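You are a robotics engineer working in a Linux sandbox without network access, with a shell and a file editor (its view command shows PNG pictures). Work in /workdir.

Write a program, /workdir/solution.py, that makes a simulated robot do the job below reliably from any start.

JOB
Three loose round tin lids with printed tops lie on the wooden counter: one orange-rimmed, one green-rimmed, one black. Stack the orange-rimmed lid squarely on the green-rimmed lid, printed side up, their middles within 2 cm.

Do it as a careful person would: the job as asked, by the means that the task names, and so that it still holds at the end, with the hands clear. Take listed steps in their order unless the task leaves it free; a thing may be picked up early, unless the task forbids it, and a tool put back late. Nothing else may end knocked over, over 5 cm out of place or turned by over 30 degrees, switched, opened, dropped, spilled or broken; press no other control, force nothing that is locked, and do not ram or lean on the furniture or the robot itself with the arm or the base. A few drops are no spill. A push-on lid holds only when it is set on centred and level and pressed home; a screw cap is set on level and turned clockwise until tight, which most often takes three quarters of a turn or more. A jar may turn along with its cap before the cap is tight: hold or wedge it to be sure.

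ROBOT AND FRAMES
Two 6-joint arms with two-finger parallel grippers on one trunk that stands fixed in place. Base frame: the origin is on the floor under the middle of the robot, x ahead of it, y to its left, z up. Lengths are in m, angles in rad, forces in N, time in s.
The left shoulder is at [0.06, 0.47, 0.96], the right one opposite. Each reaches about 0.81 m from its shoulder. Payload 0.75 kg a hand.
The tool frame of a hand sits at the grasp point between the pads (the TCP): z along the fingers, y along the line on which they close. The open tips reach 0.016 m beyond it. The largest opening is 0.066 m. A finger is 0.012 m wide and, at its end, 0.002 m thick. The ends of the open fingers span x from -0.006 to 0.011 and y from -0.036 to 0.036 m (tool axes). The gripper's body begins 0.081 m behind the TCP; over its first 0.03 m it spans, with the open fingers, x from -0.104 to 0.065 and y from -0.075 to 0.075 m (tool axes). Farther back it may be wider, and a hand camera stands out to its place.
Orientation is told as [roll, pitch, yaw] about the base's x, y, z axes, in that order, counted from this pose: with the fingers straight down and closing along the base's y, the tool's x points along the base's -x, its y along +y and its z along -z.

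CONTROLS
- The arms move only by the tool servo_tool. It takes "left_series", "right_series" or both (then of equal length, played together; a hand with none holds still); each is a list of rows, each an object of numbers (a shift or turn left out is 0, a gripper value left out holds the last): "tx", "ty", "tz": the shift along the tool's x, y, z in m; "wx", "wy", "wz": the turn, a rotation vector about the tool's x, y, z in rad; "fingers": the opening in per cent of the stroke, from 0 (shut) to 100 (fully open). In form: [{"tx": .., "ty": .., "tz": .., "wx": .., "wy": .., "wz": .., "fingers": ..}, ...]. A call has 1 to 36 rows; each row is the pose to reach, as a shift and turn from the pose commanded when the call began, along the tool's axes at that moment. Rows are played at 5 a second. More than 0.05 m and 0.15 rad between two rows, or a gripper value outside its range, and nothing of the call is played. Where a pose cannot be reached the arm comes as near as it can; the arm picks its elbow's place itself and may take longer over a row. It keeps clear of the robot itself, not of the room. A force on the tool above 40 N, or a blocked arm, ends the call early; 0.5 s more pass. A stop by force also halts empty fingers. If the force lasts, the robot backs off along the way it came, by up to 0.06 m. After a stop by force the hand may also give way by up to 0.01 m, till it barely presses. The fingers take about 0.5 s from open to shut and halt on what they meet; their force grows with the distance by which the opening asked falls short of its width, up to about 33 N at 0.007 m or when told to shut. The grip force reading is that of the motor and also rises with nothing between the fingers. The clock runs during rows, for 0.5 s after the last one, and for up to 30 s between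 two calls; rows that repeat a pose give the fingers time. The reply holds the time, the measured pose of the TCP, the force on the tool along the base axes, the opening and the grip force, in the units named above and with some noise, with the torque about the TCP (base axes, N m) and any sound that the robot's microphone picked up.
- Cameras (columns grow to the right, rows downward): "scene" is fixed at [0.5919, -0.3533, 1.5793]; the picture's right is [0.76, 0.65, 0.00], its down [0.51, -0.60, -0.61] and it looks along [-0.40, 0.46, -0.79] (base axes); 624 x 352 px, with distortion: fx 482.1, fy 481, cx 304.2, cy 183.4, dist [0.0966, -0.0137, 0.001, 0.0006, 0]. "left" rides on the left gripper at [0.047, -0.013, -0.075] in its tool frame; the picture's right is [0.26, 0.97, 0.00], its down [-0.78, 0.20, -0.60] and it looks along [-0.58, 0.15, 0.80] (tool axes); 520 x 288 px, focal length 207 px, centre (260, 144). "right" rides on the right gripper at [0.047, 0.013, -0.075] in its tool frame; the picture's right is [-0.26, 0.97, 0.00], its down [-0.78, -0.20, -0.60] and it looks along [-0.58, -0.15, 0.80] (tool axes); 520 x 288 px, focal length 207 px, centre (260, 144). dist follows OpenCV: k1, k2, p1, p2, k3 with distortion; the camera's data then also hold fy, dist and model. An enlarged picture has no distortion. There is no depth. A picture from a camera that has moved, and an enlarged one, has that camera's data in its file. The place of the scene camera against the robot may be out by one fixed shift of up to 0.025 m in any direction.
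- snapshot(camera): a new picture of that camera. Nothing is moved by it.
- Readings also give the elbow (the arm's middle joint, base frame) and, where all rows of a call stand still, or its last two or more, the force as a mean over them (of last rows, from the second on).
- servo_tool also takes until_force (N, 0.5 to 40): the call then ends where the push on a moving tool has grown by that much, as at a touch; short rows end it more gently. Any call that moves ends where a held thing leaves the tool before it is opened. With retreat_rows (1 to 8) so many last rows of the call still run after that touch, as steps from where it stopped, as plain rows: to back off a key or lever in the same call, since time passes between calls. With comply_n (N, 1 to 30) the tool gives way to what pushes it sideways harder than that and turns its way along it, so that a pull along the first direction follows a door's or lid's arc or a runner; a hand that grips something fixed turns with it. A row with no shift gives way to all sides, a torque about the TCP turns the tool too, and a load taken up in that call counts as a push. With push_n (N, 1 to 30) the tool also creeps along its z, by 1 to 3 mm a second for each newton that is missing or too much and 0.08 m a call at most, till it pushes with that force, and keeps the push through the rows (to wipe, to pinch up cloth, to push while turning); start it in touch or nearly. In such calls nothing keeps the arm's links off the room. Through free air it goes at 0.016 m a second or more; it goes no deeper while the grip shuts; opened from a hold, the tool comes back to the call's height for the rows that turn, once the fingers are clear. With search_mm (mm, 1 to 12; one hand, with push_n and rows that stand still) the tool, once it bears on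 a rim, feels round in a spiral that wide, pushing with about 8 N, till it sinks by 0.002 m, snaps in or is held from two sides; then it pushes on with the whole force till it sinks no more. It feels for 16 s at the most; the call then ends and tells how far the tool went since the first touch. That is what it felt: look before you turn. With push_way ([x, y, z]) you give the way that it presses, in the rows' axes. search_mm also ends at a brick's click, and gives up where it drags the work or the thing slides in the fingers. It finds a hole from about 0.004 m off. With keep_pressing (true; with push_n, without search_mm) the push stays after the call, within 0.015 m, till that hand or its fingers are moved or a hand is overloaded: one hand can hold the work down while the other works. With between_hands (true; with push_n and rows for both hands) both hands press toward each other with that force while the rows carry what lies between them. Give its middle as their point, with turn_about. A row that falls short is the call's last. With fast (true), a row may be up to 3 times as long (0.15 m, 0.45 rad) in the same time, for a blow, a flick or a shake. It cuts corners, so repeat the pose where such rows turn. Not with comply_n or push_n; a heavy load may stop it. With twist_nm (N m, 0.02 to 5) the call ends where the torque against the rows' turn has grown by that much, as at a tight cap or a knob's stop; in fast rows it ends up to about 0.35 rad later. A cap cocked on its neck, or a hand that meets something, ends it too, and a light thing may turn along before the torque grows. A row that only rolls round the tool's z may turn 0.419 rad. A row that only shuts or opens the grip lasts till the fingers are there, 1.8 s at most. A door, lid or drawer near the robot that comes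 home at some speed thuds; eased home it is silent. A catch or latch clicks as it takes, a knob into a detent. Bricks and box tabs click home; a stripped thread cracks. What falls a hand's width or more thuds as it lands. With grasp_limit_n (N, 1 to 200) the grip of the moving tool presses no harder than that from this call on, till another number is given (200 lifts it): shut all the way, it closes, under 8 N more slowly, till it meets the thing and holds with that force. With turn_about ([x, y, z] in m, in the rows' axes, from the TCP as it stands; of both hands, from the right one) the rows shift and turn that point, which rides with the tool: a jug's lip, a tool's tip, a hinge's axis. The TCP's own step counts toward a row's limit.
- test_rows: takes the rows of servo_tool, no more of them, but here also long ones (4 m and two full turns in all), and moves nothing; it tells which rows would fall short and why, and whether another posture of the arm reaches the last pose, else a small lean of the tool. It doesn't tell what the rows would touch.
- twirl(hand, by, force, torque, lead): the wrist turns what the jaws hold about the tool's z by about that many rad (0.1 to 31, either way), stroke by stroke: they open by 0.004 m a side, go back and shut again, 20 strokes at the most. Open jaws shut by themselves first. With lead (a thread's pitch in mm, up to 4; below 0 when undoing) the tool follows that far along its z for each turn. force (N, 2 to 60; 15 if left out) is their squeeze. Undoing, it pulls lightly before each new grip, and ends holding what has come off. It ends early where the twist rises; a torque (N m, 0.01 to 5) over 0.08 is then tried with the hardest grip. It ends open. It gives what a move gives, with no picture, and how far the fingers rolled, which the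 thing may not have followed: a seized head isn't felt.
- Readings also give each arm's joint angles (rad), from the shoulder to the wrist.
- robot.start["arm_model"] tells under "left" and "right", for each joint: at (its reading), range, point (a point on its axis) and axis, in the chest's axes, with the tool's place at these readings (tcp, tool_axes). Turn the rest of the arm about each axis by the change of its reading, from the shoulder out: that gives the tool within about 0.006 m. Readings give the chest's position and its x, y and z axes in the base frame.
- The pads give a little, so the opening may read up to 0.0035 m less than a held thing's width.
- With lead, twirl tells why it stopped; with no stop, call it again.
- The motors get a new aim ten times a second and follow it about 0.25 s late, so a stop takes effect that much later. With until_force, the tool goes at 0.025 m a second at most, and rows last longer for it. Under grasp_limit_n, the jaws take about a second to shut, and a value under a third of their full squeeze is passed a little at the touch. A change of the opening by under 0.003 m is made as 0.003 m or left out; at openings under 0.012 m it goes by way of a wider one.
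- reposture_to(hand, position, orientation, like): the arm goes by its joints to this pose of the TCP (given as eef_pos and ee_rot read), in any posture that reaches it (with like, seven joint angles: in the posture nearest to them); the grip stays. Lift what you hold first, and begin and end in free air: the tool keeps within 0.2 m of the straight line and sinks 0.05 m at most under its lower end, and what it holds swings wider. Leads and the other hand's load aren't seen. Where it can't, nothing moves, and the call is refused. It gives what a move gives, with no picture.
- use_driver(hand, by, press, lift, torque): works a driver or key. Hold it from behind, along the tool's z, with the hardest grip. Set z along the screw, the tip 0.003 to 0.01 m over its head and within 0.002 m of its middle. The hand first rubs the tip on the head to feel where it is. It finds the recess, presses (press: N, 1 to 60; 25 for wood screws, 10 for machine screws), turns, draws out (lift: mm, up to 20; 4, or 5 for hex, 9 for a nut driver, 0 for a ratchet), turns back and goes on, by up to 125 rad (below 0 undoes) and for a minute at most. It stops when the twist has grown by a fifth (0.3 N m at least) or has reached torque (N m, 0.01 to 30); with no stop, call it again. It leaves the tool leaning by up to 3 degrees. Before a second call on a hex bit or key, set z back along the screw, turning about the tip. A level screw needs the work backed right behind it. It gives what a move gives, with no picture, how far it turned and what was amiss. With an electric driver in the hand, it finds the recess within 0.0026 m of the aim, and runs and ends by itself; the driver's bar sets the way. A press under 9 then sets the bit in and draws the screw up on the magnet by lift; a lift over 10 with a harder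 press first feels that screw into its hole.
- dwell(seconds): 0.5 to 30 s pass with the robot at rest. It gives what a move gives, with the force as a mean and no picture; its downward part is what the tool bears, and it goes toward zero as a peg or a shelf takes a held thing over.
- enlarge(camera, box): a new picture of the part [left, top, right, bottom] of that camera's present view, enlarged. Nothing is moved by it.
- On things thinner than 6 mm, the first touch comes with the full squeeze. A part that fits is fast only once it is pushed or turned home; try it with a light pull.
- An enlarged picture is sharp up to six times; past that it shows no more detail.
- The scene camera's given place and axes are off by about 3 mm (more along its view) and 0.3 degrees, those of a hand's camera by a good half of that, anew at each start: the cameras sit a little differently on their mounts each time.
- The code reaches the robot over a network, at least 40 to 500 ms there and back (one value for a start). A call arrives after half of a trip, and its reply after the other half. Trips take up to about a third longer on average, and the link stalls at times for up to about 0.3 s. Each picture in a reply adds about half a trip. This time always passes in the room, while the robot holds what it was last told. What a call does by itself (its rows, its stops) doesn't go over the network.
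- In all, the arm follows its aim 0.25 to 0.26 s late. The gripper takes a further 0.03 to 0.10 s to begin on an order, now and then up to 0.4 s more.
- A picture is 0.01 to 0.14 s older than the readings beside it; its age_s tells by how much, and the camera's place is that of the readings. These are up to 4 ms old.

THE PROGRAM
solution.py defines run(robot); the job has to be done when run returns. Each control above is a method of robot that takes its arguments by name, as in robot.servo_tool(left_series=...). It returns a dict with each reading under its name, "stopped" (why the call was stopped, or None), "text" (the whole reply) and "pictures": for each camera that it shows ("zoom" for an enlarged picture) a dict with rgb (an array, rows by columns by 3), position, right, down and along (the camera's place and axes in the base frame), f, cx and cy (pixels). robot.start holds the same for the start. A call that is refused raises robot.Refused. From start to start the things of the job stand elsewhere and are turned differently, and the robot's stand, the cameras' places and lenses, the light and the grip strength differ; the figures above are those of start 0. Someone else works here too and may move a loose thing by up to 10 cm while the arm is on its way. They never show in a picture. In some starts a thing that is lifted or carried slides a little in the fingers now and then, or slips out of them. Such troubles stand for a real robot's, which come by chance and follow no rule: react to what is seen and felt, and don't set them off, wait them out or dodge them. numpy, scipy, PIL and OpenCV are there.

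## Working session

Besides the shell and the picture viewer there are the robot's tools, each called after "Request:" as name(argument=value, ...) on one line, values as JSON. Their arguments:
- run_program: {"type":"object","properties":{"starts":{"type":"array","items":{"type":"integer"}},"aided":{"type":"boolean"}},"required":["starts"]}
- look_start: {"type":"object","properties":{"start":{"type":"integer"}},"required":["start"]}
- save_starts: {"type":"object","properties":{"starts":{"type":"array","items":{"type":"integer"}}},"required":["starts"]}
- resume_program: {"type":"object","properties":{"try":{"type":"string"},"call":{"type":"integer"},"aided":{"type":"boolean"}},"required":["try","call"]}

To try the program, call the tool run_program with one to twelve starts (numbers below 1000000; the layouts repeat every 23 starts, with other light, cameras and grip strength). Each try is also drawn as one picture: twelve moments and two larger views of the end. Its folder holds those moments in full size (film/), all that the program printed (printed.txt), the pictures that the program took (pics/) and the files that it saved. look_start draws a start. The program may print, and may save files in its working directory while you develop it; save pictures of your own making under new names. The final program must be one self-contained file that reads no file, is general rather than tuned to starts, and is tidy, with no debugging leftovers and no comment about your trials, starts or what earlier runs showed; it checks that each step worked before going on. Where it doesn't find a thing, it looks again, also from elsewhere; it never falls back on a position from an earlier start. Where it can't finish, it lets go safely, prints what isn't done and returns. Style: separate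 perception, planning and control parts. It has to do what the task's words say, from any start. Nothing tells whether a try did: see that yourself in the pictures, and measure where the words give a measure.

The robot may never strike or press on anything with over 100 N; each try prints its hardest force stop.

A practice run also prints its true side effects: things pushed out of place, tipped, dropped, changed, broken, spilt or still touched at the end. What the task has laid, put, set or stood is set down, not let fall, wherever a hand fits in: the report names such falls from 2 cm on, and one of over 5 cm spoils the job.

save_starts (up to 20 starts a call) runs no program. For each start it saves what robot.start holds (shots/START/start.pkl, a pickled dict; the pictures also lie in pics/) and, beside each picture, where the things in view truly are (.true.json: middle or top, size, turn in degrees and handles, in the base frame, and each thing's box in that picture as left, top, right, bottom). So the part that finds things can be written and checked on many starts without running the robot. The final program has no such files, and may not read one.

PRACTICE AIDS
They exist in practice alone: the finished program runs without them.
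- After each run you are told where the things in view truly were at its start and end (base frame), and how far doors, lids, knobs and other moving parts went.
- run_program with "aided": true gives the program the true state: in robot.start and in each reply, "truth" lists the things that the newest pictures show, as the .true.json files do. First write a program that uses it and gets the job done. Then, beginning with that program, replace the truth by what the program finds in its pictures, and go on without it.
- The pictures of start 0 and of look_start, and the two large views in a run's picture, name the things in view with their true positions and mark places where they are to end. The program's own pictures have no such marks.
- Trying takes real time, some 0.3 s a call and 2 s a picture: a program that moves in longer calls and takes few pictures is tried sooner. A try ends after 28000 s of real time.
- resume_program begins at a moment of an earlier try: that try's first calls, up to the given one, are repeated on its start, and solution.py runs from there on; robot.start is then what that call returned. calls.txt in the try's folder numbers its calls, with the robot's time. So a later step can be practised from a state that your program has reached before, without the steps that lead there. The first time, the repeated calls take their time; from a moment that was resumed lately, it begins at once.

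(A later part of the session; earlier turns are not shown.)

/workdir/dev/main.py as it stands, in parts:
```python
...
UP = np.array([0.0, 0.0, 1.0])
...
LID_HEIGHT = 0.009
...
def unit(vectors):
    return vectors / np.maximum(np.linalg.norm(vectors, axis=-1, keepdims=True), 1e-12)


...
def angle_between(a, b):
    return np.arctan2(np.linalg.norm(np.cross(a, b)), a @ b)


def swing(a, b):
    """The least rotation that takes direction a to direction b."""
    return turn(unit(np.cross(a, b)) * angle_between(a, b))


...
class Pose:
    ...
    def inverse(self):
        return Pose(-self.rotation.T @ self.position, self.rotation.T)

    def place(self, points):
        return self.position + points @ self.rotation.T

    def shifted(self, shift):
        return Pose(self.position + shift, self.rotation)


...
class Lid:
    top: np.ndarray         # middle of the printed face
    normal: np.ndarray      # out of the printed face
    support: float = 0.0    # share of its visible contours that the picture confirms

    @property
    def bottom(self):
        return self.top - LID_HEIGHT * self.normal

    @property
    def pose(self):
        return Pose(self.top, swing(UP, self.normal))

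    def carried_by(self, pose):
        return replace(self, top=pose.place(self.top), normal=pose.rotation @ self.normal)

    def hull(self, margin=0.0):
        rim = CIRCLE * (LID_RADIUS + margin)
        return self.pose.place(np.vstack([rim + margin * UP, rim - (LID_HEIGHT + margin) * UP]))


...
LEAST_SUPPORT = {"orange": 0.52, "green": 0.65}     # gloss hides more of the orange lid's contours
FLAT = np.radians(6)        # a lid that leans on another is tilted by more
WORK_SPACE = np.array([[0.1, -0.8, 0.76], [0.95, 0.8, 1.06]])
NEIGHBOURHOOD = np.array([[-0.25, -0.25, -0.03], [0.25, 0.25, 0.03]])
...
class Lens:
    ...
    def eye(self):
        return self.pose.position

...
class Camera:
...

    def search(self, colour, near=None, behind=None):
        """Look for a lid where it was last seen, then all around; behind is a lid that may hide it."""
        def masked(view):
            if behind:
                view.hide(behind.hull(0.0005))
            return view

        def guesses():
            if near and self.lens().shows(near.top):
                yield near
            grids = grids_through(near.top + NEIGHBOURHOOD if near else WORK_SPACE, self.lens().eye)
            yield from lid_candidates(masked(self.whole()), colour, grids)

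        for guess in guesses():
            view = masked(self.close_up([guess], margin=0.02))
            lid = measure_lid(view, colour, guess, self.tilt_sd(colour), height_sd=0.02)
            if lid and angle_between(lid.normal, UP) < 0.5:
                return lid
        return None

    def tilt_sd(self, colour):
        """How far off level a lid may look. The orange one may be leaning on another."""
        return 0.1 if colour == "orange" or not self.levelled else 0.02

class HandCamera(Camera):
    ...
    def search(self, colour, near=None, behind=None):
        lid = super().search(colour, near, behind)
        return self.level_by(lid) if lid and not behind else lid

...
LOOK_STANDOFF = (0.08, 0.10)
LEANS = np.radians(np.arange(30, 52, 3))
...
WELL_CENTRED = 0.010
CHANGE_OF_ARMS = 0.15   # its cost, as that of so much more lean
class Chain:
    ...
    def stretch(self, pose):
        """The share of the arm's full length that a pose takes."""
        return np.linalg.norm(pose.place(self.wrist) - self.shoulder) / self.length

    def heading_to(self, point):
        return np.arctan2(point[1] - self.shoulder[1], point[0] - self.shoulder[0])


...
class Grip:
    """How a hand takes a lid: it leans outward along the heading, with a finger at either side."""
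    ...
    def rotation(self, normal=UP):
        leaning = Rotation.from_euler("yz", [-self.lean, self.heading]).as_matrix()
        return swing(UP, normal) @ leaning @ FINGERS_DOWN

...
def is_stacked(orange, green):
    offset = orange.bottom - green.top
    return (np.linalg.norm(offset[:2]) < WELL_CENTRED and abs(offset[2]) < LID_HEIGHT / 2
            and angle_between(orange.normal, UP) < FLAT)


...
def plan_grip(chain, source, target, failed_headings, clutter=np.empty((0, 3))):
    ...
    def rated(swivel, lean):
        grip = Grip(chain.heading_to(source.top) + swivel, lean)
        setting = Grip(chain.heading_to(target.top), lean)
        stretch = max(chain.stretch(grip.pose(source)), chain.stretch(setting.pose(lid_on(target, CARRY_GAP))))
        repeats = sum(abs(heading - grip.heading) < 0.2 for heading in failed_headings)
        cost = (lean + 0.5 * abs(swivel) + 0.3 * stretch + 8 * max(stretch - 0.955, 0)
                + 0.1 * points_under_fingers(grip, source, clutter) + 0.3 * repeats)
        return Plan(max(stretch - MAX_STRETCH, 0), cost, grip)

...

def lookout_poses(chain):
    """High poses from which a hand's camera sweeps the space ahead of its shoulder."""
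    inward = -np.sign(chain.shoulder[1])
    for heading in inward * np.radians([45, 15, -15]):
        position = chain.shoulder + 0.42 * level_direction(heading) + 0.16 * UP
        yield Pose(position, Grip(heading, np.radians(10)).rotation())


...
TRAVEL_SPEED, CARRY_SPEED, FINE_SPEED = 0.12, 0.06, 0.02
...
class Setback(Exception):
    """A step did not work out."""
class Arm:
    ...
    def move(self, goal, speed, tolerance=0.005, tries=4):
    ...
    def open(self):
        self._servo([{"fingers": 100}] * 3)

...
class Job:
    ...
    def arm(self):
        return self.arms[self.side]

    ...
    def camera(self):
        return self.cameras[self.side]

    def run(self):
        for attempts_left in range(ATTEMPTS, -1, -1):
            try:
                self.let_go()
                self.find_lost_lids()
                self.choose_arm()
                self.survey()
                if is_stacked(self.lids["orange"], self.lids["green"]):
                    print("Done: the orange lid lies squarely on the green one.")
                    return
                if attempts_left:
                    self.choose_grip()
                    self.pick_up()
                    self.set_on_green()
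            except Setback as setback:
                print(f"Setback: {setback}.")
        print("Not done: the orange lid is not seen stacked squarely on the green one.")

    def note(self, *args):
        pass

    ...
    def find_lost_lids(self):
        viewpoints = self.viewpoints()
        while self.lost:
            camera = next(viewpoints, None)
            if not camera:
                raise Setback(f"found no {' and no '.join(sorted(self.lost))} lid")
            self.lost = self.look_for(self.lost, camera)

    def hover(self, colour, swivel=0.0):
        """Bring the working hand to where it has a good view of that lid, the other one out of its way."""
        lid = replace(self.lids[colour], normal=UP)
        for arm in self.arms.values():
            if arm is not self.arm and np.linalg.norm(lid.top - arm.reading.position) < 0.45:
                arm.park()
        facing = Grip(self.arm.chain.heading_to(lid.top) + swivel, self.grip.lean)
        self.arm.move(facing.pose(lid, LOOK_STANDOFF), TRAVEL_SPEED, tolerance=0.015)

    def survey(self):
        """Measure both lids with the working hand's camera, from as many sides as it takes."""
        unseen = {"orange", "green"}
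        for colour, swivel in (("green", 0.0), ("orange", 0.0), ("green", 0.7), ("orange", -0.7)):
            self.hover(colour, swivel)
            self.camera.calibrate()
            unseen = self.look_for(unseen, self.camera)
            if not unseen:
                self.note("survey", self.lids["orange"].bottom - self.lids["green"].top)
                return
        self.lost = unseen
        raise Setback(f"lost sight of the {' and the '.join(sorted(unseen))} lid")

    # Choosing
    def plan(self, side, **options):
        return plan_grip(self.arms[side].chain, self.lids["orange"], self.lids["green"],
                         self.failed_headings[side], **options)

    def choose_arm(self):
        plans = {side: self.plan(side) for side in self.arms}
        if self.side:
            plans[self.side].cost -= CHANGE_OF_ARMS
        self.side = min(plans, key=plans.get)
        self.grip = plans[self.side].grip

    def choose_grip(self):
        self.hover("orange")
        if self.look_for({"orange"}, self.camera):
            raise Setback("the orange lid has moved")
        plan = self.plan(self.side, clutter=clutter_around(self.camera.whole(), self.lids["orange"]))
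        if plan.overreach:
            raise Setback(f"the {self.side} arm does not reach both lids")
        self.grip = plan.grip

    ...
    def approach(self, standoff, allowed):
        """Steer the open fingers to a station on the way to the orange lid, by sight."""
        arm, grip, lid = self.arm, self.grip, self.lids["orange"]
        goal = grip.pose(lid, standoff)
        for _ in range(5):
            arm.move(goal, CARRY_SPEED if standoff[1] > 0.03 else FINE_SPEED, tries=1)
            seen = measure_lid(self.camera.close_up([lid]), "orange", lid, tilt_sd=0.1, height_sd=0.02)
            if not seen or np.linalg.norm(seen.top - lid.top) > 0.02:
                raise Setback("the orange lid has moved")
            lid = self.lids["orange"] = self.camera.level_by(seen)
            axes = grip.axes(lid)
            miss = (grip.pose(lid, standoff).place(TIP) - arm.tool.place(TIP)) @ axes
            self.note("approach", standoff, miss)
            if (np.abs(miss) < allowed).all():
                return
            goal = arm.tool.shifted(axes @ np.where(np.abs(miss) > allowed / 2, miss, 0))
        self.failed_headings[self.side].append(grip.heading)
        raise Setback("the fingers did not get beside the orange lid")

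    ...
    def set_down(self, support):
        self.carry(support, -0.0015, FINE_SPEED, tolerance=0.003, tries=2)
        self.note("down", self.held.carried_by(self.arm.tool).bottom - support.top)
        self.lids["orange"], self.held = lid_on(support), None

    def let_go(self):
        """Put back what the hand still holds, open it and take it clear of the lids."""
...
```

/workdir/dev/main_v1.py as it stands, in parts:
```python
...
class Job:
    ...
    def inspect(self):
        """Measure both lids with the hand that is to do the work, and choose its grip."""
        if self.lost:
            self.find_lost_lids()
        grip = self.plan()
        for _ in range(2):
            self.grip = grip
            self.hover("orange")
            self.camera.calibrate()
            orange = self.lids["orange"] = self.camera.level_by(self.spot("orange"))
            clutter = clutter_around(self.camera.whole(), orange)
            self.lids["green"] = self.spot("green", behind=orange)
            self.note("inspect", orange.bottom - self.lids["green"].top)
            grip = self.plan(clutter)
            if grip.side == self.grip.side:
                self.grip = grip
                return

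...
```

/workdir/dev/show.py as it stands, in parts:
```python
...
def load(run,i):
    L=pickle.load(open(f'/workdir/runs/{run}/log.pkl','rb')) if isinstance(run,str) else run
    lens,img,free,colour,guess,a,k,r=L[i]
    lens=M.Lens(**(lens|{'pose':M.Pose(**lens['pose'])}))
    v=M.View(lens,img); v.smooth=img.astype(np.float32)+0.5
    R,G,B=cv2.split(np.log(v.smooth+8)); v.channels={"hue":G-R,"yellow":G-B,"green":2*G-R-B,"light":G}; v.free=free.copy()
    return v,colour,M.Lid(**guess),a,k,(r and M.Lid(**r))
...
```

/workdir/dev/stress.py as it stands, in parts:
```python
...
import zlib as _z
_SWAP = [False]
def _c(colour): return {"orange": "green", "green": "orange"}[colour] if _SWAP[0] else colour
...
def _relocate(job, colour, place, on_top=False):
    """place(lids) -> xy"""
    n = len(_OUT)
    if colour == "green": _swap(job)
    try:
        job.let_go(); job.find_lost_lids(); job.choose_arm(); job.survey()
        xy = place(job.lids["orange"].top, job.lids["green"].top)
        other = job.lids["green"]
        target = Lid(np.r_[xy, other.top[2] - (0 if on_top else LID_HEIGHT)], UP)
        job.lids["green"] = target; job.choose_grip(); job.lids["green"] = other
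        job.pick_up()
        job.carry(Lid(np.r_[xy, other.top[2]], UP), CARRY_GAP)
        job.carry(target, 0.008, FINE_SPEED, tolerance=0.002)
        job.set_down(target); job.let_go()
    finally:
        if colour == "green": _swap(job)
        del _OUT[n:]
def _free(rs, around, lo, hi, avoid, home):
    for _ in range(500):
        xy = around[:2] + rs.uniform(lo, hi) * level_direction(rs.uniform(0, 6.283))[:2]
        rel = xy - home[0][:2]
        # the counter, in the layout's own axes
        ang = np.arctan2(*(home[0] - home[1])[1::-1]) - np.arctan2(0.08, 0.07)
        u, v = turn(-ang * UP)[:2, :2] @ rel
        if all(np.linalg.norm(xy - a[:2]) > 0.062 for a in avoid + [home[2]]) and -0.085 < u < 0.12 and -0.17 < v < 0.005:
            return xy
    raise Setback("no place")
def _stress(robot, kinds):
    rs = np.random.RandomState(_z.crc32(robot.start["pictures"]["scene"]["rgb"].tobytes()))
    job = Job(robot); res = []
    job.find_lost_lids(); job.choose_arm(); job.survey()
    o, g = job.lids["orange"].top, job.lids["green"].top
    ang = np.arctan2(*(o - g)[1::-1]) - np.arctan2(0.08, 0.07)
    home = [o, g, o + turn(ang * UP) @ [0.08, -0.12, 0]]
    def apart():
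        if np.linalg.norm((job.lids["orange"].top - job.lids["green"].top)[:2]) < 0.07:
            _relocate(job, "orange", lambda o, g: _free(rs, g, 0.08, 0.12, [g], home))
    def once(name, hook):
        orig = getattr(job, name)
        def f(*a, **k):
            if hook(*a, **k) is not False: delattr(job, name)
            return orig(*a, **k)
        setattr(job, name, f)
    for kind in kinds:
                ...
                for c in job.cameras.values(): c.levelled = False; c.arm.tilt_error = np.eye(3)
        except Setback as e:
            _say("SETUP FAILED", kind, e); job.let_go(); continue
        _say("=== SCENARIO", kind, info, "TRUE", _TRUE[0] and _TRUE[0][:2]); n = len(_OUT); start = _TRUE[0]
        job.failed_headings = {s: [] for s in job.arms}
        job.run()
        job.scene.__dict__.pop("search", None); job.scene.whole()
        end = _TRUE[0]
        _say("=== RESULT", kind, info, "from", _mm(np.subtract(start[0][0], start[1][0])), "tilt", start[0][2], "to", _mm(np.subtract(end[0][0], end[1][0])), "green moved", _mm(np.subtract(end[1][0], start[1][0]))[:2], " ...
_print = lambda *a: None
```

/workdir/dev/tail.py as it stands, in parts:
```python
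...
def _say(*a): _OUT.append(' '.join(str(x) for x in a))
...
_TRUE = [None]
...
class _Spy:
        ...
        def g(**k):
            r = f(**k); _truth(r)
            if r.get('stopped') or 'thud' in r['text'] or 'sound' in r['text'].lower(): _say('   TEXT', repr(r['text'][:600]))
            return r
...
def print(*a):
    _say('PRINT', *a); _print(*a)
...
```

Request:
run_program(starts=[112,113,114,115], aided=true)

```text
start 112: the program ran to its end; ended at 537 s after 546 calls; force stops 0; side effects: none; picture: runs/009_start112/film.png
truly, at the start (base frame, m): tin lid middle [0.52, 0.025, 0.904], turned 0.0 degrees; tin lid middle [0.45, -0.055, 0.904], turned 0.0 degrees; heart sticker pack middle [0.54, -0.315, 0.909], turned 90.0 degrees; tin lid middle [0.6, -0.095, 0.904], turned 0.0 degrees; customer tray middle [0.54, -0.33, 0.91], turned 0.0 degrees; fish sticker pack middle [0.54, -0.415, 0.909], turned 90.0 degrees
truly, at the end (base frame, m): tin lid middle [0.47, -0.083, 0.91], turned 65.0 degrees; tin lid middle [0.45, -0.053, 0.904], turned 0.0 degrees; tin lid middle [0.6, -0.095, 0.904], turned 0.0 degrees; heart sticker pack middle [0.54, -0.315, 0.909], turned 90.0 degrees; customer tray middle [0.54, -0.33, 0.91], turned 0.0 degrees; fish sticker pack middle [0.54, -0.415, 0.909], turned 90.0 degrees; card reader power switch middle [0.77, -0.16, 0.95], turned to 70.0 degrees (shut 0.0, open 70.0); card reader middle [0.77, -0.11, 0.917], turned 0.0 degrees; squishy toy middle [0.75, 0.059, 0.926]
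truly, parts that move: card reader power switch turns from 0 (shut) to 70 (open) degrees: 70 at the start, 70 to 70 on the way, 70 at the end; rolls drawer slides from 0 (shut) to 475 (open) mm: 0 at the start, 0 to 0 on the way, 0 at the end

start 113: the program ran to its end; ended at 364 s after 317 calls; force stops 1, the hardest at 46 N; side effects: none; picture: runs/009_start113/film.png
truly, at the start (base frame, m): tin lid middle [0.52, -0.109, 0.904], turned 0.0 degrees; tin lid middle [0.45, -0.189, 0.904], turned 0.0 degrees; heart sticker pack middle [0.54, -0.415, 0.909], turned 90.0 degrees; tin lid middle [0.6, -0.229, 0.904], turned 0.0 degrees; customer tray middle [0.54, -0.43, 0.91], turned 0.0 degrees; fish sticker pack middle [0.54, -0.515, 0.909], turned 90.0 degrees
truly, at the end (base frame, m): tin lid middle [0.508, -0.231, 0.904], turned -178.0 degrees; tin lid middle [0.449, -0.192, 0.904], turned -1.0 degrees; tin lid middle [0.598, -0.211, 0.904], turned -4.0 degrees; heart sticker pack middle [0.573, -0.393, 0.909], turned 108.0 degrees; customer tray middle [0.58, -0.405, 0.91], turned 19.0 degrees; fish sticker pack middle [0.595, -0.486, 0.909], turned 107.0 degrees; card reader power switch middle [0.77, -0.26, 0.95], turned to 70.0 degrees (shut 0.0, open 70.0); card reader middle [0.77, -0.21, 0.917], turned 0.0 degrees; squishy toy middle [0.75, -0.041, 0.926]
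truly, parts that move: card reader power switch turns from 0 (shut) to 70 (open) degrees: 70 at the start, 70 to 70 on the way, 70 at the end; rolls drawer slides from 0 (shut) to 475 (open) mm: 0 at the start, 0 to 0 on the way, 0 at the end

start 114: the program ran to its end; ended at 738 s after 545 calls; force stops 0; side effects: tin18/cap was pushed out of place; picture: runs/009_start114/film.png
truly, at the start (base frame, m): tin lid middle [0.47, -0.061, 0.904], turned 0.0 degrees; tin lid middle [0.4, -0.141, 0.904], turned 0.0 degrees; tin lid middle [0.55, -0.181, 0.904], turned 0.0 degrees; heart sticker pack middle [0.49, -0.365, 0.909], turned 90.0 degrees; customer tray middle [0.49, -0.38, 0.91], turned 0.0 degrees; fish sticker pack middle [0.49, -0.465, 0.909], turned 90.0 degrees
truly, at the end (base frame, m): tin lid middle [0.456, -0.185, 0.913], turned -48.0 degrees; tin lid middle [0.455, -0.184, 0.904], turned -21.0 degrees; heart sticker pack middle [0.488, -0.369, 0.909], turned 91.0 degrees; tin lid middle [0.55, -0.181, 0.904], turned 0.0 degrees; customer tray middle [0.488, -0.384, 0.91], turned 1.0 degrees; fish sticker pack middle [0.489, -0.469, 0.909], turned 91.0 degrees; card reader power switch middle [0.72, -0.21, 0.95], turned to 70.0 degrees (shut 0.0, open 70.0); card reader middle [0.72, -0.16, 0.917], turned 0.0 degrees; gift card middle [0.73, -0.4, 0.9], turned 8.0 degrees; squishy toy middle [0.7, 0.009, 0.926]
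truly, parts that move: card reader power switch turns from 0 (shut) to 70 (open) degrees: 70 at the start, 70 to 70 on the way, 70 at the end; rolls drawer slides from 0 (shut) to 475 (open) mm: 0 at the start, 0 to 0 on the way, 0 at the end

start 115: the program ran to its end; ended at 714 s after 517 calls; force stops 0; side effects: tin18/cap was pushed out of place; picture: runs/009_start115/film.png
truly, at the start (base frame, m): tin lid middle [0.47, -0.029, 0.904], turned 0.0 degrees; tin lid middle [0.4, -0.109, 0.904], turned 0.0 degrees; heart sticker pack middle [0.49, -0.365, 0.909], turned 90.0 degrees; customer tray middle [0.49, -0.38, 0.91], turned 0.0 degrees; tin lid middle [0.55, -0.149, 0.904], turned 0.0 degrees; fish sticker pack middle [0.49, -0.465, 0.909], turned 90.0 degrees; squishy toy middle [0.7, 0.009, 0.926]
truly, at the end (base frame, m): tin lid middle [0.445, -0.186, 0.913], turned 11.0 degrees; tin lid middle [0.443, -0.186, 0.904], turned -4.0 degrees; heart sticker pack middle [0.488, -0.367, 0.909], turned 91.0 degrees; customer tray middle [0.488, -0.382, 0.91], turned 1.0 degrees; tin lid middle [0.55, -0.149, 0.904], turned 0.0 degrees; fish sticker pack middle [0.489, -0.467, 0.909], turned 91.0 degrees; card reader power switch middle [0.72, -0.21, 0.95], turned to 70.0 degrees (shut 0.0, open 70.0); card reader middle [0.72, -0.16, 0.917], turned 0.0 degrees; gift card middle [0.73, -0.4, 0.9], turned 8.0 degrees; squishy toy middle [0.7, 0.009, 0.926]
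truly, parts that move: card reader power switch turns from 0 (shut) to 70 (open) degrees: 70 at the start, 70 to 70 on the way, 70 at the end; rolls drawer slides from 0 (shut) to 475 (open) mm: 0 at the start, 0 to 0 on the way, 0 at the end
```

```bash
cd /workdir && grep -hE "=== RESULT|SETUP|STOPPED" runs/009_*/trace.txt | tr -s ' ' | cut -c1-330
```

```text
=== RESULT half d 0.037 from [ 24. -28. 6.] tilt 11 to [ 20. -30. 6.] green moved [0. 2.] | ['Setback: lost sight of the green lid.', 'Setback: the orange lid has moved.', 'Setback: the orange lid has moved.', 'Setback: lost sight of the green lid.', 'Setback: the green lid is no longer wher', 'Setback: the orange lid has moved.
SETUP FAILED off lost sight of the green lid
SETUP FAILED drop lost sight of the green lid
SETUP FAILED move_g lost sight of the green lid
SETUP FAILED near lost sight of the green lid
SETUP FAILED move_o lost sight of the green lid
SETUP FAILED half lost sight of the green lid
=== RESULT half d 0.043 from [25. 36. 6.] tilt 11 to [-1. 1. 9.] green moved [-1. -1.] | ['Done: the orange lid lies squarely on th']
=== RESULT off d 0.010 from [-10. 7. 9.] tilt 0 to [ 0. -1. 9.] green moved [1. 0.] | ['Done: the orange lid lies squarely on th']
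=== RESULT drop share 0.35 from [11. 88. 0.] tilt 0 to [0. 0. 9.] green moved [ 0. -1.] | ['Setback: the orange lid is not in the fi', 'Done: the orange lid lies squarely on th']
SETUP FAILED move_g the right arm was stopped (stopped in row 5 (right hand): the force on the tool passed its limit at 46 N (the readings are from after the stop); the commanded pose is now the measured one)
STOPPED stopped in row 3 (right hand): the held thing left the tool; the commanded pose is now the measured one
SETUP FAILED near the orange lid has moved
SETUP FAILED move_o the orange lid has moved
SETUP FAILED half the orange lid has moved
=== RESULT half d 0.043 from [16. 43. 6.] tilt 11 to [-1. 2. 9.] green moved [-1. 1.] | ['Done: the orange lid lies squarely on th']
=== RESULT off d 0.026 from [-17. 25. 7.] tilt 13 to [-1. 1. 9.] green moved [0. 0.] | ['Done: the orange lid lies squarely on th']
=== RESULT drop share 0.18 from [ 86. -45. 0.] tilt 0 to [-1. 0. 9.] green moved [0. 1.] | ['Setback: the orange lid is not in the fi', 'Done: the orange lid lies squarely on th']
=== RESULT move_g stale [ 401.2 -141.3 905.1] now [ 463.4 -184.3 905.4] from [ 37. 100. 0.] tilt 0 to [0. 0. 9.] green moved [0. 0.] | ['Done: the orange lid lies squarely on th']
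=== RESULT near d 0.066 from [-59. 29. 0.] tilt 0 to [0. 0. 9.] green moved [0. 1.] | ['Done: the orange lid lies squarely on th']
=== RESULT move_o stale [513.7 -92.8 905. ] now [586.3 -96.2 905.4] from [122. 86. 0.] tilt 0 to [1. 1. 9.] green moved [-7. -4.] | ['Setback: the orange lid has moved.', 'Done: the orange lid lies squarely on th']
=== RESULT half d 0.032 from [32. -5. 6.] tilt 13 to [ 1. -1. 9.] green moved [-1. 0.] | ['Done: the orange lid lies squarely on th']
=== RESULT half d 0.051 from [ 6. 53. 5.] tilt 10 to [1. 0. 9.] green moved [ 1. -2.] | ['Done: the orange lid lies squarely on th']
=== RESULT off d 0.020 from [-11. -15. 8.] tilt 15 to [0. 1. 9.] green moved [ 1. -2.] | ['Done: the orange lid lies squarely on th']
=== RESULT drop share 0.36 from [ 83. -20. 0.] tilt 0 to [0. 0. 9.] green moved [0. 0.] | ['Setback: the orange lid is not in the fi', 'Done: the orange lid lies squarely on th']
=== RESULT move_g stale [ 397.5 -107.6 906.6] now [ 443.5 -177.6 905.9] from [ 18. 131. 0.] tilt 0 to [-2. -1. 9.] green moved [0. 0.] | ['Done: the orange lid lies squarely on th']
=== RESULT near d 0.062 from [-16. 65. 0.] tilt 0 to [2. 0. 9.] green moved [0. 0.] | ['Done: the orange lid lies squarely on th']
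SETUP FAILED move_o the right arm was stopped (stopped in row 10 (right hand): the held thing left the tool; the commanded pose is now the measured one)
=== RESULT half d 0.033 from [27. 21. 6.] tilt 13 to [2. 0. 9.] green moved [-3. -2.] | ['Done: the orange lid lies squarely on th']
```

```bash
cd /workdir && sed -n '/=== SCENARIO half/,/=== RESULT/p' runs/009_start112/trace.txt | grep -vE "TRUE|PLAN L|glide" | head -48 | tr -s ' ' | cut -c1-120; python3 -c "
import json,glob
T=json.load(open(glob.glob('shots/21/pics/*scene.true.json')[0])); T=T if isinstance(T,list) else T['things']
print([t for t in T if 'tray' in t['name']])"
```

```text
 PLAN R 0 30 stretch 0.801 over 0.000 cost 0.77 clutter 0
 mount [ 0.8 0.2 -0.2]
 measure 12 orange top [474.1 -82.7 915.4] d [-0.3 0.2 -1.7] tilt [ 7.5 -8.2] sup 0.93
 measure 13 green None
 measure 14 green None
 measure 15 green None
 measure 16 green None
 measure 17 orange top [ 487.8 -101.4 915.2] d [ 0.4 -4.2 -8.7] tilt [0.9 0.5] sup 0.92
 measure 18 green None
 measure 19 green None
 measure 20 green None
 measure 21 green None
 measure 22 orange top [495.5 -83.8 925.2] d [ 5.9 16.6 8.6] tilt [-4.1 -7.9] sup 0.93
 measure 23 green None
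 measure 24 green None
 measure 25 green None
 measure 26 green None
 measure 27 orange top [ 473.3 -106.2 917.1] d [-22.1 -22.4 -8.2] tilt [8. 2.4] sup 0.93
 measure 28 green None
 measure 29 green None
 measure 30 green None
 measure 31 green None
PRINT Setback: lost sight of the green lid.
 measure 32 orange top [476.5 -73.5 929.2] d [ 3.2 32.6 12.2] tilt [ 7.9 -8.4] sup 0.94
 measure 33 green top [451.6 -44.4 923.3] d [ 1.3 11. 15.3] tilt [ 0.2 -0.2] sup 0.98
 PLAN R 0 30 stretch 0.820 over 0.000 cost 0.78 clutter 0
 measure 34 orange top [490. -96.8 928. ] d [ 13.5 -23.3 -1.2] tilt [-0.6 -2. ] sup 0.69
 measure 35 green None
 measure 36 green None
 measure 37 green None
 measure 38 green None
 measure 39 orange top [ 490.8 -101.7 915.6] d [ 0.8 -4.9 -12.4] tilt [-0.1 0. ] sup 0.90
 measure 40 green None
 measure 41 green None
 measure 42 green None
 measure 43 green None
 measure 44 orange top [498.3 -83.3 925.1] d [ 7.6 18.3 9.5] tilt [-3.7 -8.1] sup 0.97
 measure 45 green None
 measure 46 green None
 measure 47 green None
 measure 48 green None
 measure 49 orange top [ 473.4 -106.6 916.7] d [-24.8 -23.3 -8.3] tilt [7.9 2.5] sup 0.94
 measure 50 green top [451.9 -81.7 899.7] d [ 0.3 -37.4 -23.6] tilt [0.2 0.1] sup 0.66
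 NOTE survey [ 20.3 -25.2 8.1]
 measure 51 orange top [488.4 -98.8 916.7] d [15. 7.7 -0. ] tilt [ 0. -0.1] sup 0.91
 PLAN R -60 30 stretch 0.894 over 0.000 cost 1.52 clutter 112
 measure 52 orange top [460.1 -92.5 918.7] d [-28.4 6.6 2.1] tilt [2.5 1.2] sup 0.69
PRINT Setback: the orange lid has moved.
[{'name': 'customer tray', 'centre': [0.54, -0.43, 0.91], 'size': [0.22, 0.3, 0.02], 'yaw': 0.0, 'tilt': 0, 'foot_top_z': [0.9, 0.92], 'box': [66, 78, 229, 218]}]
```

View /workdir/runs/009_start113/film.png

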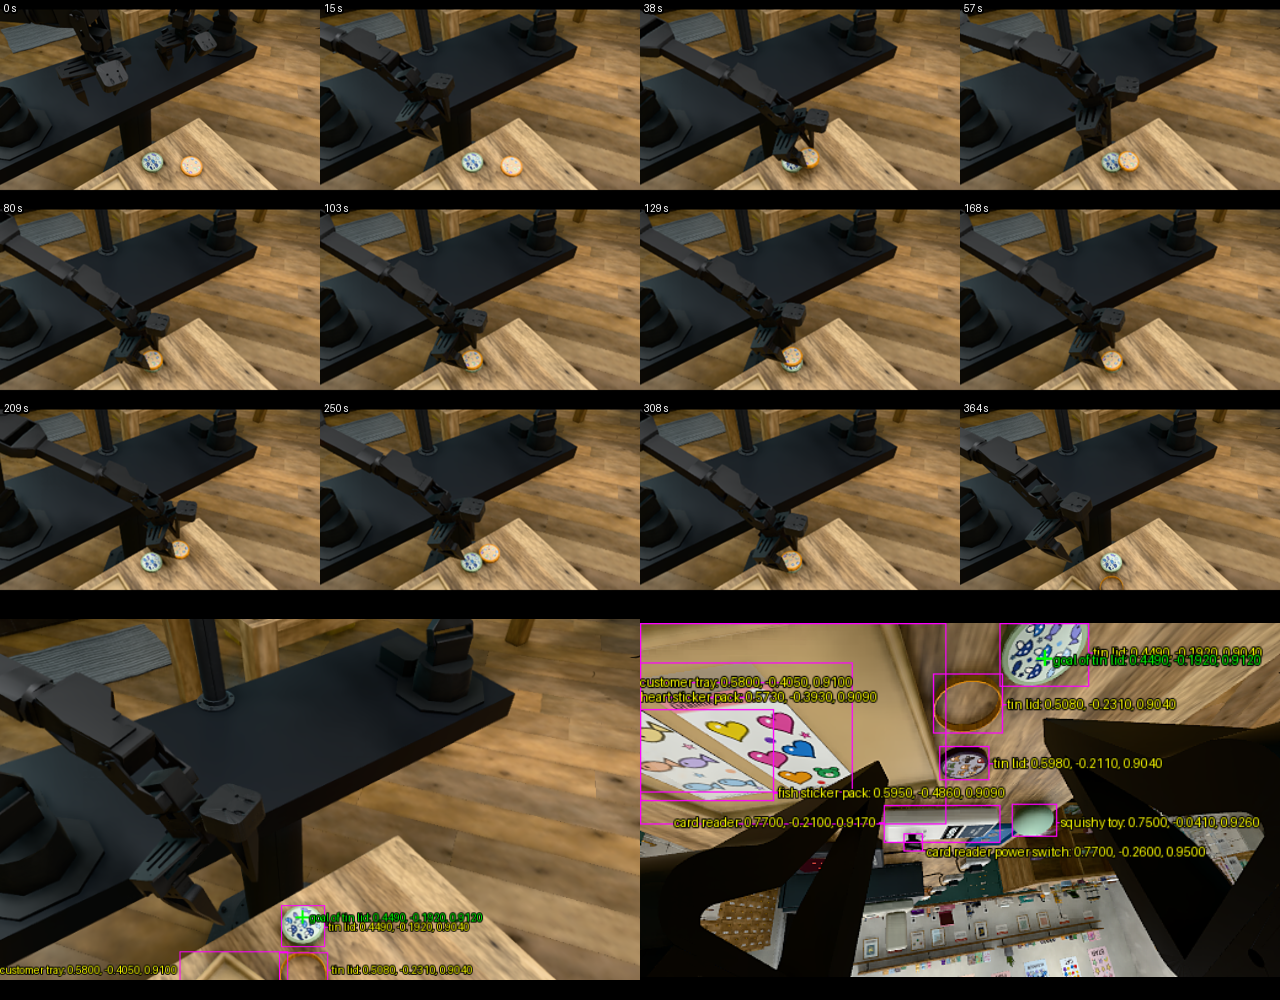

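```bash
cd /workdir && sed -n '/SETUP FAILED move_o/,/=== SCEN/p' runs/009_start115/trace.txt | tr -s ' ' | cut -c1-200; python3 - <<'E'
s=open('dev/main.py').read()
def rep(a,b):
    global s
    assert s.count(a)==1,(s.count(a),a)
    s=s.replace(a,b)
def between(a,b,new):
    global s
    i=s.index(a); j=s.index(b,i)
    s=s[:i]+new+s[j:]
rep('FLAT = np.radians(6)        # a lid that leans on another is tilted by more\n','')
rep('''    @property
    def pose(self):
''','''    @property
    def is_flat(self):
        """A lid that leans on another is tilted by more."""
        return angle_between(self.normal, UP) < np.radians(6)

    @property
    def pose(self):
''')
rep('''    return (np.linalg.norm(offset[:2]) < WELL_CENTRED and abs(offset[2]) < LID_HEIGHT / 2
            and angle_between(orange.normal, UP) < FLAT)
''','''    return np.linalg.norm(offset[:2]) < WELL_CENTRED and abs(offset[2]) < 0.7 * LID_HEIGHT and orange.is_flat
''')
between('''    def search(self, colour, near=None, behind=None):
        lid = super()''','# -----','''    def search(self, colour, near=None, behind=None):
        lid = super().search(colour, near, behind)
        if not lid or behind:
            return lid
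        if self.levelled:
            return self.level_by(lid)
        self.levelled = True
        return self.align(lid, UP if not near or near.is_flat else near.normal)

    def level_by(self, lid):
        return self.align(lid, UP) if lid.is_flat and lid.support > 0.7 else lid

    def align(self, lid, normal):
        """Correct the hand's tilt by a lid whose true normal is known; gives the lid as it then appears."""
        before = self.arm.tool
        self.arm.tilt_error = self.arm.reading.rotation.T @ swing(lid.normal, normal) @ before.rotation
        return lid.carried_by(self.arm.tool @ before.inverse())

    def forget_level(self):
        self.levelled, self.arm.tilt_error = False, np.eye(3)


''')
rep('''        self.lost = unseen
''','''        self.lost = unseen
        self.camera.forget_level()
''')
rep('''                self.find_lost_lids()
                self.choose_arm()
                self.survey()
''','''                if self.lost:
                    self.find_lost_lids()
                    self.choose_arm()
                self.survey()
''')
rep('''                    self.choose_grip()
''','''                    if self.choose_arm():
                        self.survey()
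                    self.choose_grip()
''')
rep('''        plans = {side: self.plan(side) for side in self.arms}
        if self.side:
            plans[self.side].cost -= CHANGE_OF_ARMS
        self.side = min(plans, key=plans.get)
        self.grip = plans[self.side].grip
''','''        """Choose the working hand; tells whether it is another one than before."""
        plans, before = {side: self.plan(side) for side in self.arms}, self.side
        if before:
            plans[before].cost -= CHANGE_OF_ARMS
        self.side = min(plans, key=plans.get)
        self.grip = plans[self.side].grip
        return self.side != before
''')
rep("np.linalg.norm(seen.top - lid.top) > 0.02:","np.linalg.norm(seen.top - lid.top) > 0.02 + standoff[1] / 2:")
rep('''        repeats = sum(abs(heading - grip.heading) < 0.2 for heading in failed_headings)
''','''        repeats = sum(max(1 - abs(heading - grip.heading) / 0.8, 0) for heading in failed_headings)
''')
rep("0.3 * repeats","0.6 * repeats")
rep('''            if not seen or np.linalg.norm(seen.top - lid.top) > 0.02 + standoff[1] / 2:
                raise Setback("the orange lid has moved")
''','''            if not seen or np.linalg.norm(seen.top - lid.top) > 0.02 + standoff[1] / 2:
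                raise Setback("the orange lid is not seen where it was")
''')
rep('''            raise Setback("the orange lid has moved")
''','''            self.lost.add("orange")
            raise Setback("lost sight of the orange lid")
''')
rep('''        self.note("down", self.held.carried_by(self.arm.tool).bottom - support.top)
''','''        self.note("down", self.held.carried_by(self.arm.tool).bottom - support.top)
        if self.held.carried_by(self.arm.tool).bottom[2] > support.top[2] + 0.012:
            raise Setback("something keeps the held lid from going down")
''')
open('dev/main.py','w').write(s)
t=open('dev/stress.py').read()
t=t.replace("-0.17 < v < 0.005:","-0.17 < v < 0.005 and xy[1] > _TRAY[0] + 0.15 + 0.03 + rs.uniform(0.008, 0.02):")
t=t.replace("_SWAP = [False]","_SWAP = [False]; _TRAY = [-1.0]")
t=t.replace("    o, g = job.lids[\"orange\"].top, job.lids[\"green\"].top\n","    o, g = job.lids[\"orange\"].top, job.lids[\"green\"].top\n    for th in robot.start['truth'] + robot.snapshot(camera=job.side).get('truth', []):\n        if th['name'] == 'customer tray' and abs(th['yaw']) < 1: _TRAY[0] = th['centre'][1] + g[1] - _TRUE[0][1][0][1]\n    _say('TRAY', _TRAY)\n")
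t=t.replace("        del _OUT[n:]\n","        _OUT[n:] = ['   setup' + l for l in _OUT[n:]]\n")
t=t.replace("job.let_go(); job.find_lost_lids(); job.choose_arm(); job.survey()\n        xy","job.let_go(); job.find_lost_lids(); job.survey()\n        if job.choose_arm(): job.survey()\n        xy")
t=t.replace("[l[6:46] for","[l.replace('Setback: ','')[6:40] for")
open('dev/stress.py','w').write(t)
E
cat > dev/mk.sh <<'E'
cd /workdir; cat dev/main.py dev/tail.py dev/stress.py > solution.py; echo "_run = lambda robot: _stress(robot, $1)" >> solution.py; python3 -c "import solution"
E
bash dev/mk.sh '["half","drop","move_g","off","far","move_o","near","blind"]'
```

```text
SETUP FAILED move_o the right arm was stopped (stopped in row 10 (right hand): the held thing left the tool; the commanded pose is now the measured one)
 width r 0.0659 0.3 t 582.1
 glide r by [-5.6 -5.7 20. ] miss [-1. -1. -5.6] deg [-0.5 0.7 -0.3] F [2.0, 1.4, -7.8]
 glide r by [1. 1. 5.6] miss [ 0.4 0.6 -1.2] deg [-0.2 0. 0.1] F [0.2, -0.1, -8.1]
 glide r by [-42.2 -42.6 75. ] miss [-1.3 1.4 4.8] deg [ 0.5 -0.4 0.4] F [9.7, 10.9, 2.0]
=== SCENARIO half d 0.033 TRUE [([0.473, -0.163, 0.91], 11.0, 13), ([0.446, -0.184, 0.904], -4.0, 0)]
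```

```bash
cd /workdir && python3 - <<'E'
s=open('dev/main.py').read()
def rep(a,b):
    global s
    assert s.count(a)==1,(s.count(a),a)
    s=s.replace(a,b)
rep('''def lookout_poses(chain):''','''def hover_pose(chain, lid, swivel):
    """A pose with a good view of the lid; it lies farther back where the arm is too short."""
    facing = Grip(chain.heading_to(lid.top) + swivel, LEANS[0])
    pose = facing.pose(replace(lid, normal=UP), LOOK_STANDOFF)
    shortfall = max(chain.stretch(pose) - 0.96, 0) * chain.length
    return pose.shifted(shortfall * unit(chain.shoulder - pose.place(chain.wrist)))


def lookout_poses(chain):''')
rep('''        lid = replace(self.lids[colour], normal=UP)
        for arm in''','''        lid = self.lids[colour]
        for arm in''')
rep('''        facing = Grip(self.arm.chain.heading_to(lid.top) + swivel, self.grip.lean)
        self.arm.move(facing.pose(lid, LOOK_STANDOFF), TRAVEL_SPEED, tolerance=0.015)
''','''        self.arm.move(hover_pose(self.arm.chain, lid, swivel), TRAVEL_SPEED, tolerance=0.015)
''')
rep('''        self.grip = plans[self.side].grip
''','')
open('dev/main.py','w').write(s)
E
bash dev/mk.sh '["half","drop","move_g","off","far","move_o","near","blind"]'
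```

```text
(no output)
```

Request:
run_program(starts=[112,116,120,121], aided=true)

```text
start 112: the program ran to its end; ended at 828 s after 614 calls; force stops 0; side effects: tin18/cap was pushed out of place; picture: runs/010_start112/film.png
truly, at the start (base frame, m): tin lid middle [0.52, 0.025, 0.904], turned 0.0 degrees; tin lid middle [0.45, -0.055, 0.904], turned 0.0 degrees; heart sticker pack middle [0.54, -0.315, 0.909], turned 90.0 degrees; tin lid middle [0.6, -0.095, 0.904], turned 0.0 degrees; customer tray middle [0.54, -0.33, 0.91], turned 0.0 degrees; fish sticker pack middle [0.54, -0.415, 0.909], turned 90.0 degrees
truly, at the end (base frame, m): tin lid middle [0.48, 0.029, 0.913], turned -97.0 degrees; tin lid middle [0.481, 0.028, 0.904], turned -4.0 degrees; tin lid middle [0.6, -0.095, 0.904], turned 0.0 degrees; heart sticker pack middle [0.54, -0.315, 0.909], turned 90.0 degrees; customer tray middle [0.54, -0.33, 0.91], turned 0.0 degrees; squishy toy middle [0.75, 0.059, 0.926]; card reader middle [0.77, -0.11, 0.917], turned 0.0 degrees; card reader power switch middle [0.77, -0.16, 0.95], turned to 70.0 degrees (shut 0.0, open 70.0); fish sticker pack middle [0.54, -0.415, 0.909], turned 90.0 degrees
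truly, parts that move: card reader power switch turns from 0 (shut) to 70 (open) degrees: 70 at the start, 70 to 70 on the way, 70 at the end; rolls drawer slides from 0 (shut) to 475 (open) mm: 0 at the start, 0 to 0 on the way, 0 at the end

start 116: the program ran to its end; ended at 985 s after 652 calls; force stops 0; side effects: tin18/cap was pushed out of place; picture: runs/010_start116/film.png
truly, at the start (base frame, m): tin lid middle [0.52, 0.033, 0.904], turned 0.0 degrees; tin lid middle [0.45, -0.047, 0.904], turned 0.0 degrees; heart sticker pack middle [0.54, -0.315, 0.909], turned 90.0 degrees; customer tray middle [0.54, -0.33, 0.91], turned 0.0 degrees; tin lid middle [0.6, -0.087, 0.904], turned 0.0 degrees; fish sticker pack middle [0.54, -0.415, 0.909], turned 90.0 degrees
truly, at the end (base frame, m): tin lid middle [0.475, -0.097, 0.913], turned -142.0 degrees; tin lid middle [0.475, -0.097, 0.904], turned -3.0 degrees; tin lid middle [0.6, -0.087, 0.904], turned 0.0 degrees; heart sticker pack middle [0.539, -0.32, 0.909], turned 91.0 degrees; customer tray middle [0.54, -0.336, 0.91], turned 1.0 degrees; fish sticker pack middle [0.54, -0.42, 0.909], turned 91.0 degrees; card reader power switch middle [0.77, -0.16, 0.95], turned to 70.0 degrees (shut 0.0, open 70.0); card reader middle [0.77, -0.11, 0.917], turned 0.0 degrees; squishy toy middle [0.75, 0.059, 0.926]; gift card middle [0.78, -0.35, 0.9], turned 8.0 degrees
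truly, parts that move: card reader power switch turns from 0 (shut) to 70 (open) degrees: 70 at the start, 70 to 70 on the way, 70 at the end; rolls drawer slides from 0 (shut) to 475 (open) mm: 0 at the start, 0 to 0 on the way, 0 at the end

start 120: the program ran to its end; ended at 1131 s after 714 calls; force stops 0; side effects: none; picture: runs/010_start120/film.png
truly, at the start (base frame, m): tin lid middle [0.53, 0.02, 0.904], turned 0.0 degrees; tin lid middle [0.46, -0.06, 0.904], turned 0.0 degrees; heart sticker pack middle [0.49, -0.365, 0.909], turned 90.0 degrees; tin lid middle [0.61, -0.1, 0.904], turned 0.0 degrees; customer tray middle [0.49, -0.38, 0.91], turned 0.0 degrees; fish sticker pack middle [0.49, -0.465, 0.909], turned 90.0 degrees; card reader power switch middle [0.72, -0.21, 0.95], turned to 70.0 degrees (shut 0.0, open 70.0); card reader middle [0.72, -0.16, 0.917], turned 0.0 degrees; squishy toy middle [0.7, 0.009, 0.926]
truly, at the end (base frame, m): tin lid middle [0.457, -0.032, 0.913], turned -9.0 degrees; tin lid middle [0.456, -0.032, 0.904], turned 2.0 degrees; tin lid middle [0.61, -0.1, 0.904], turned 0.0 degrees; heart sticker pack middle [0.49, -0.365, 0.909], turned 90.0 degrees; customer tray middle [0.49, -0.38, 0.91], turned 0.0 degrees; squishy toy middle [0.7, 0.009, 0.926]; card reader middle [0.72, -0.16, 0.917], turned 0.0 degrees; card reader power switch middle [0.72, -0.21, 0.95], turned to 70.0 degrees (shut 0.0, open 70.0)
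truly, parts that move: card reader power switch turns from 0 (shut) to 70 (open) degrees: 70 at the start, 70 to 70 on the way, 70 at the end; rolls drawer slides from 0 (shut) to 475 (open) mm: 0 at the start, 0 to 0 on the way, 0 at the end

start 121: the program ran to its end; ended at 985 s after 652 calls; force stops 0; side effects: tin18/cap was pushed out of place; picture: runs/010_start121/film.png
truly, at the start (base frame, m): tin lid middle [0.57, 0.057, 0.904], turned 0.0 degrees; tin lid middle [0.5, -0.023, 0.904], turned 0.0 degrees; tin lid middle [0.65, -0.063, 0.904], turned 0.0 degrees
truly, at the end (base frame, m): tin lid middle [0.561, 0.037, 0.913], turned 11.0 degrees; tin lid middle [0.56, 0.037, 0.904], turned -1.0 degrees; tin lid middle [0.65, -0.063, 0.904], turned 0.0 degrees; squishy toy middle [0.8, 0.009, 0.926]; heart sticker pack middle [0.59, -0.365, 0.909], turned 90.0 degrees; customer tray middle [0.59, -0.38, 0.91], turned 0.0 degrees; fish sticker pack middle [0.59, -0.465, 0.909], turned 90.0 degrees; card reader middle [0.82, -0.16, 0.917], turned 0.0 degrees
truly, parts that move: card reader power switch turns from 0 (shut) to 70 (open) degrees: 70 at the start, 70 to 70 on the way, 70 at the end; rolls drawer slides from 0 (shut) to 475 (open) mm: 0 at the start, 0 to 0 on the way, 0 at the end
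```

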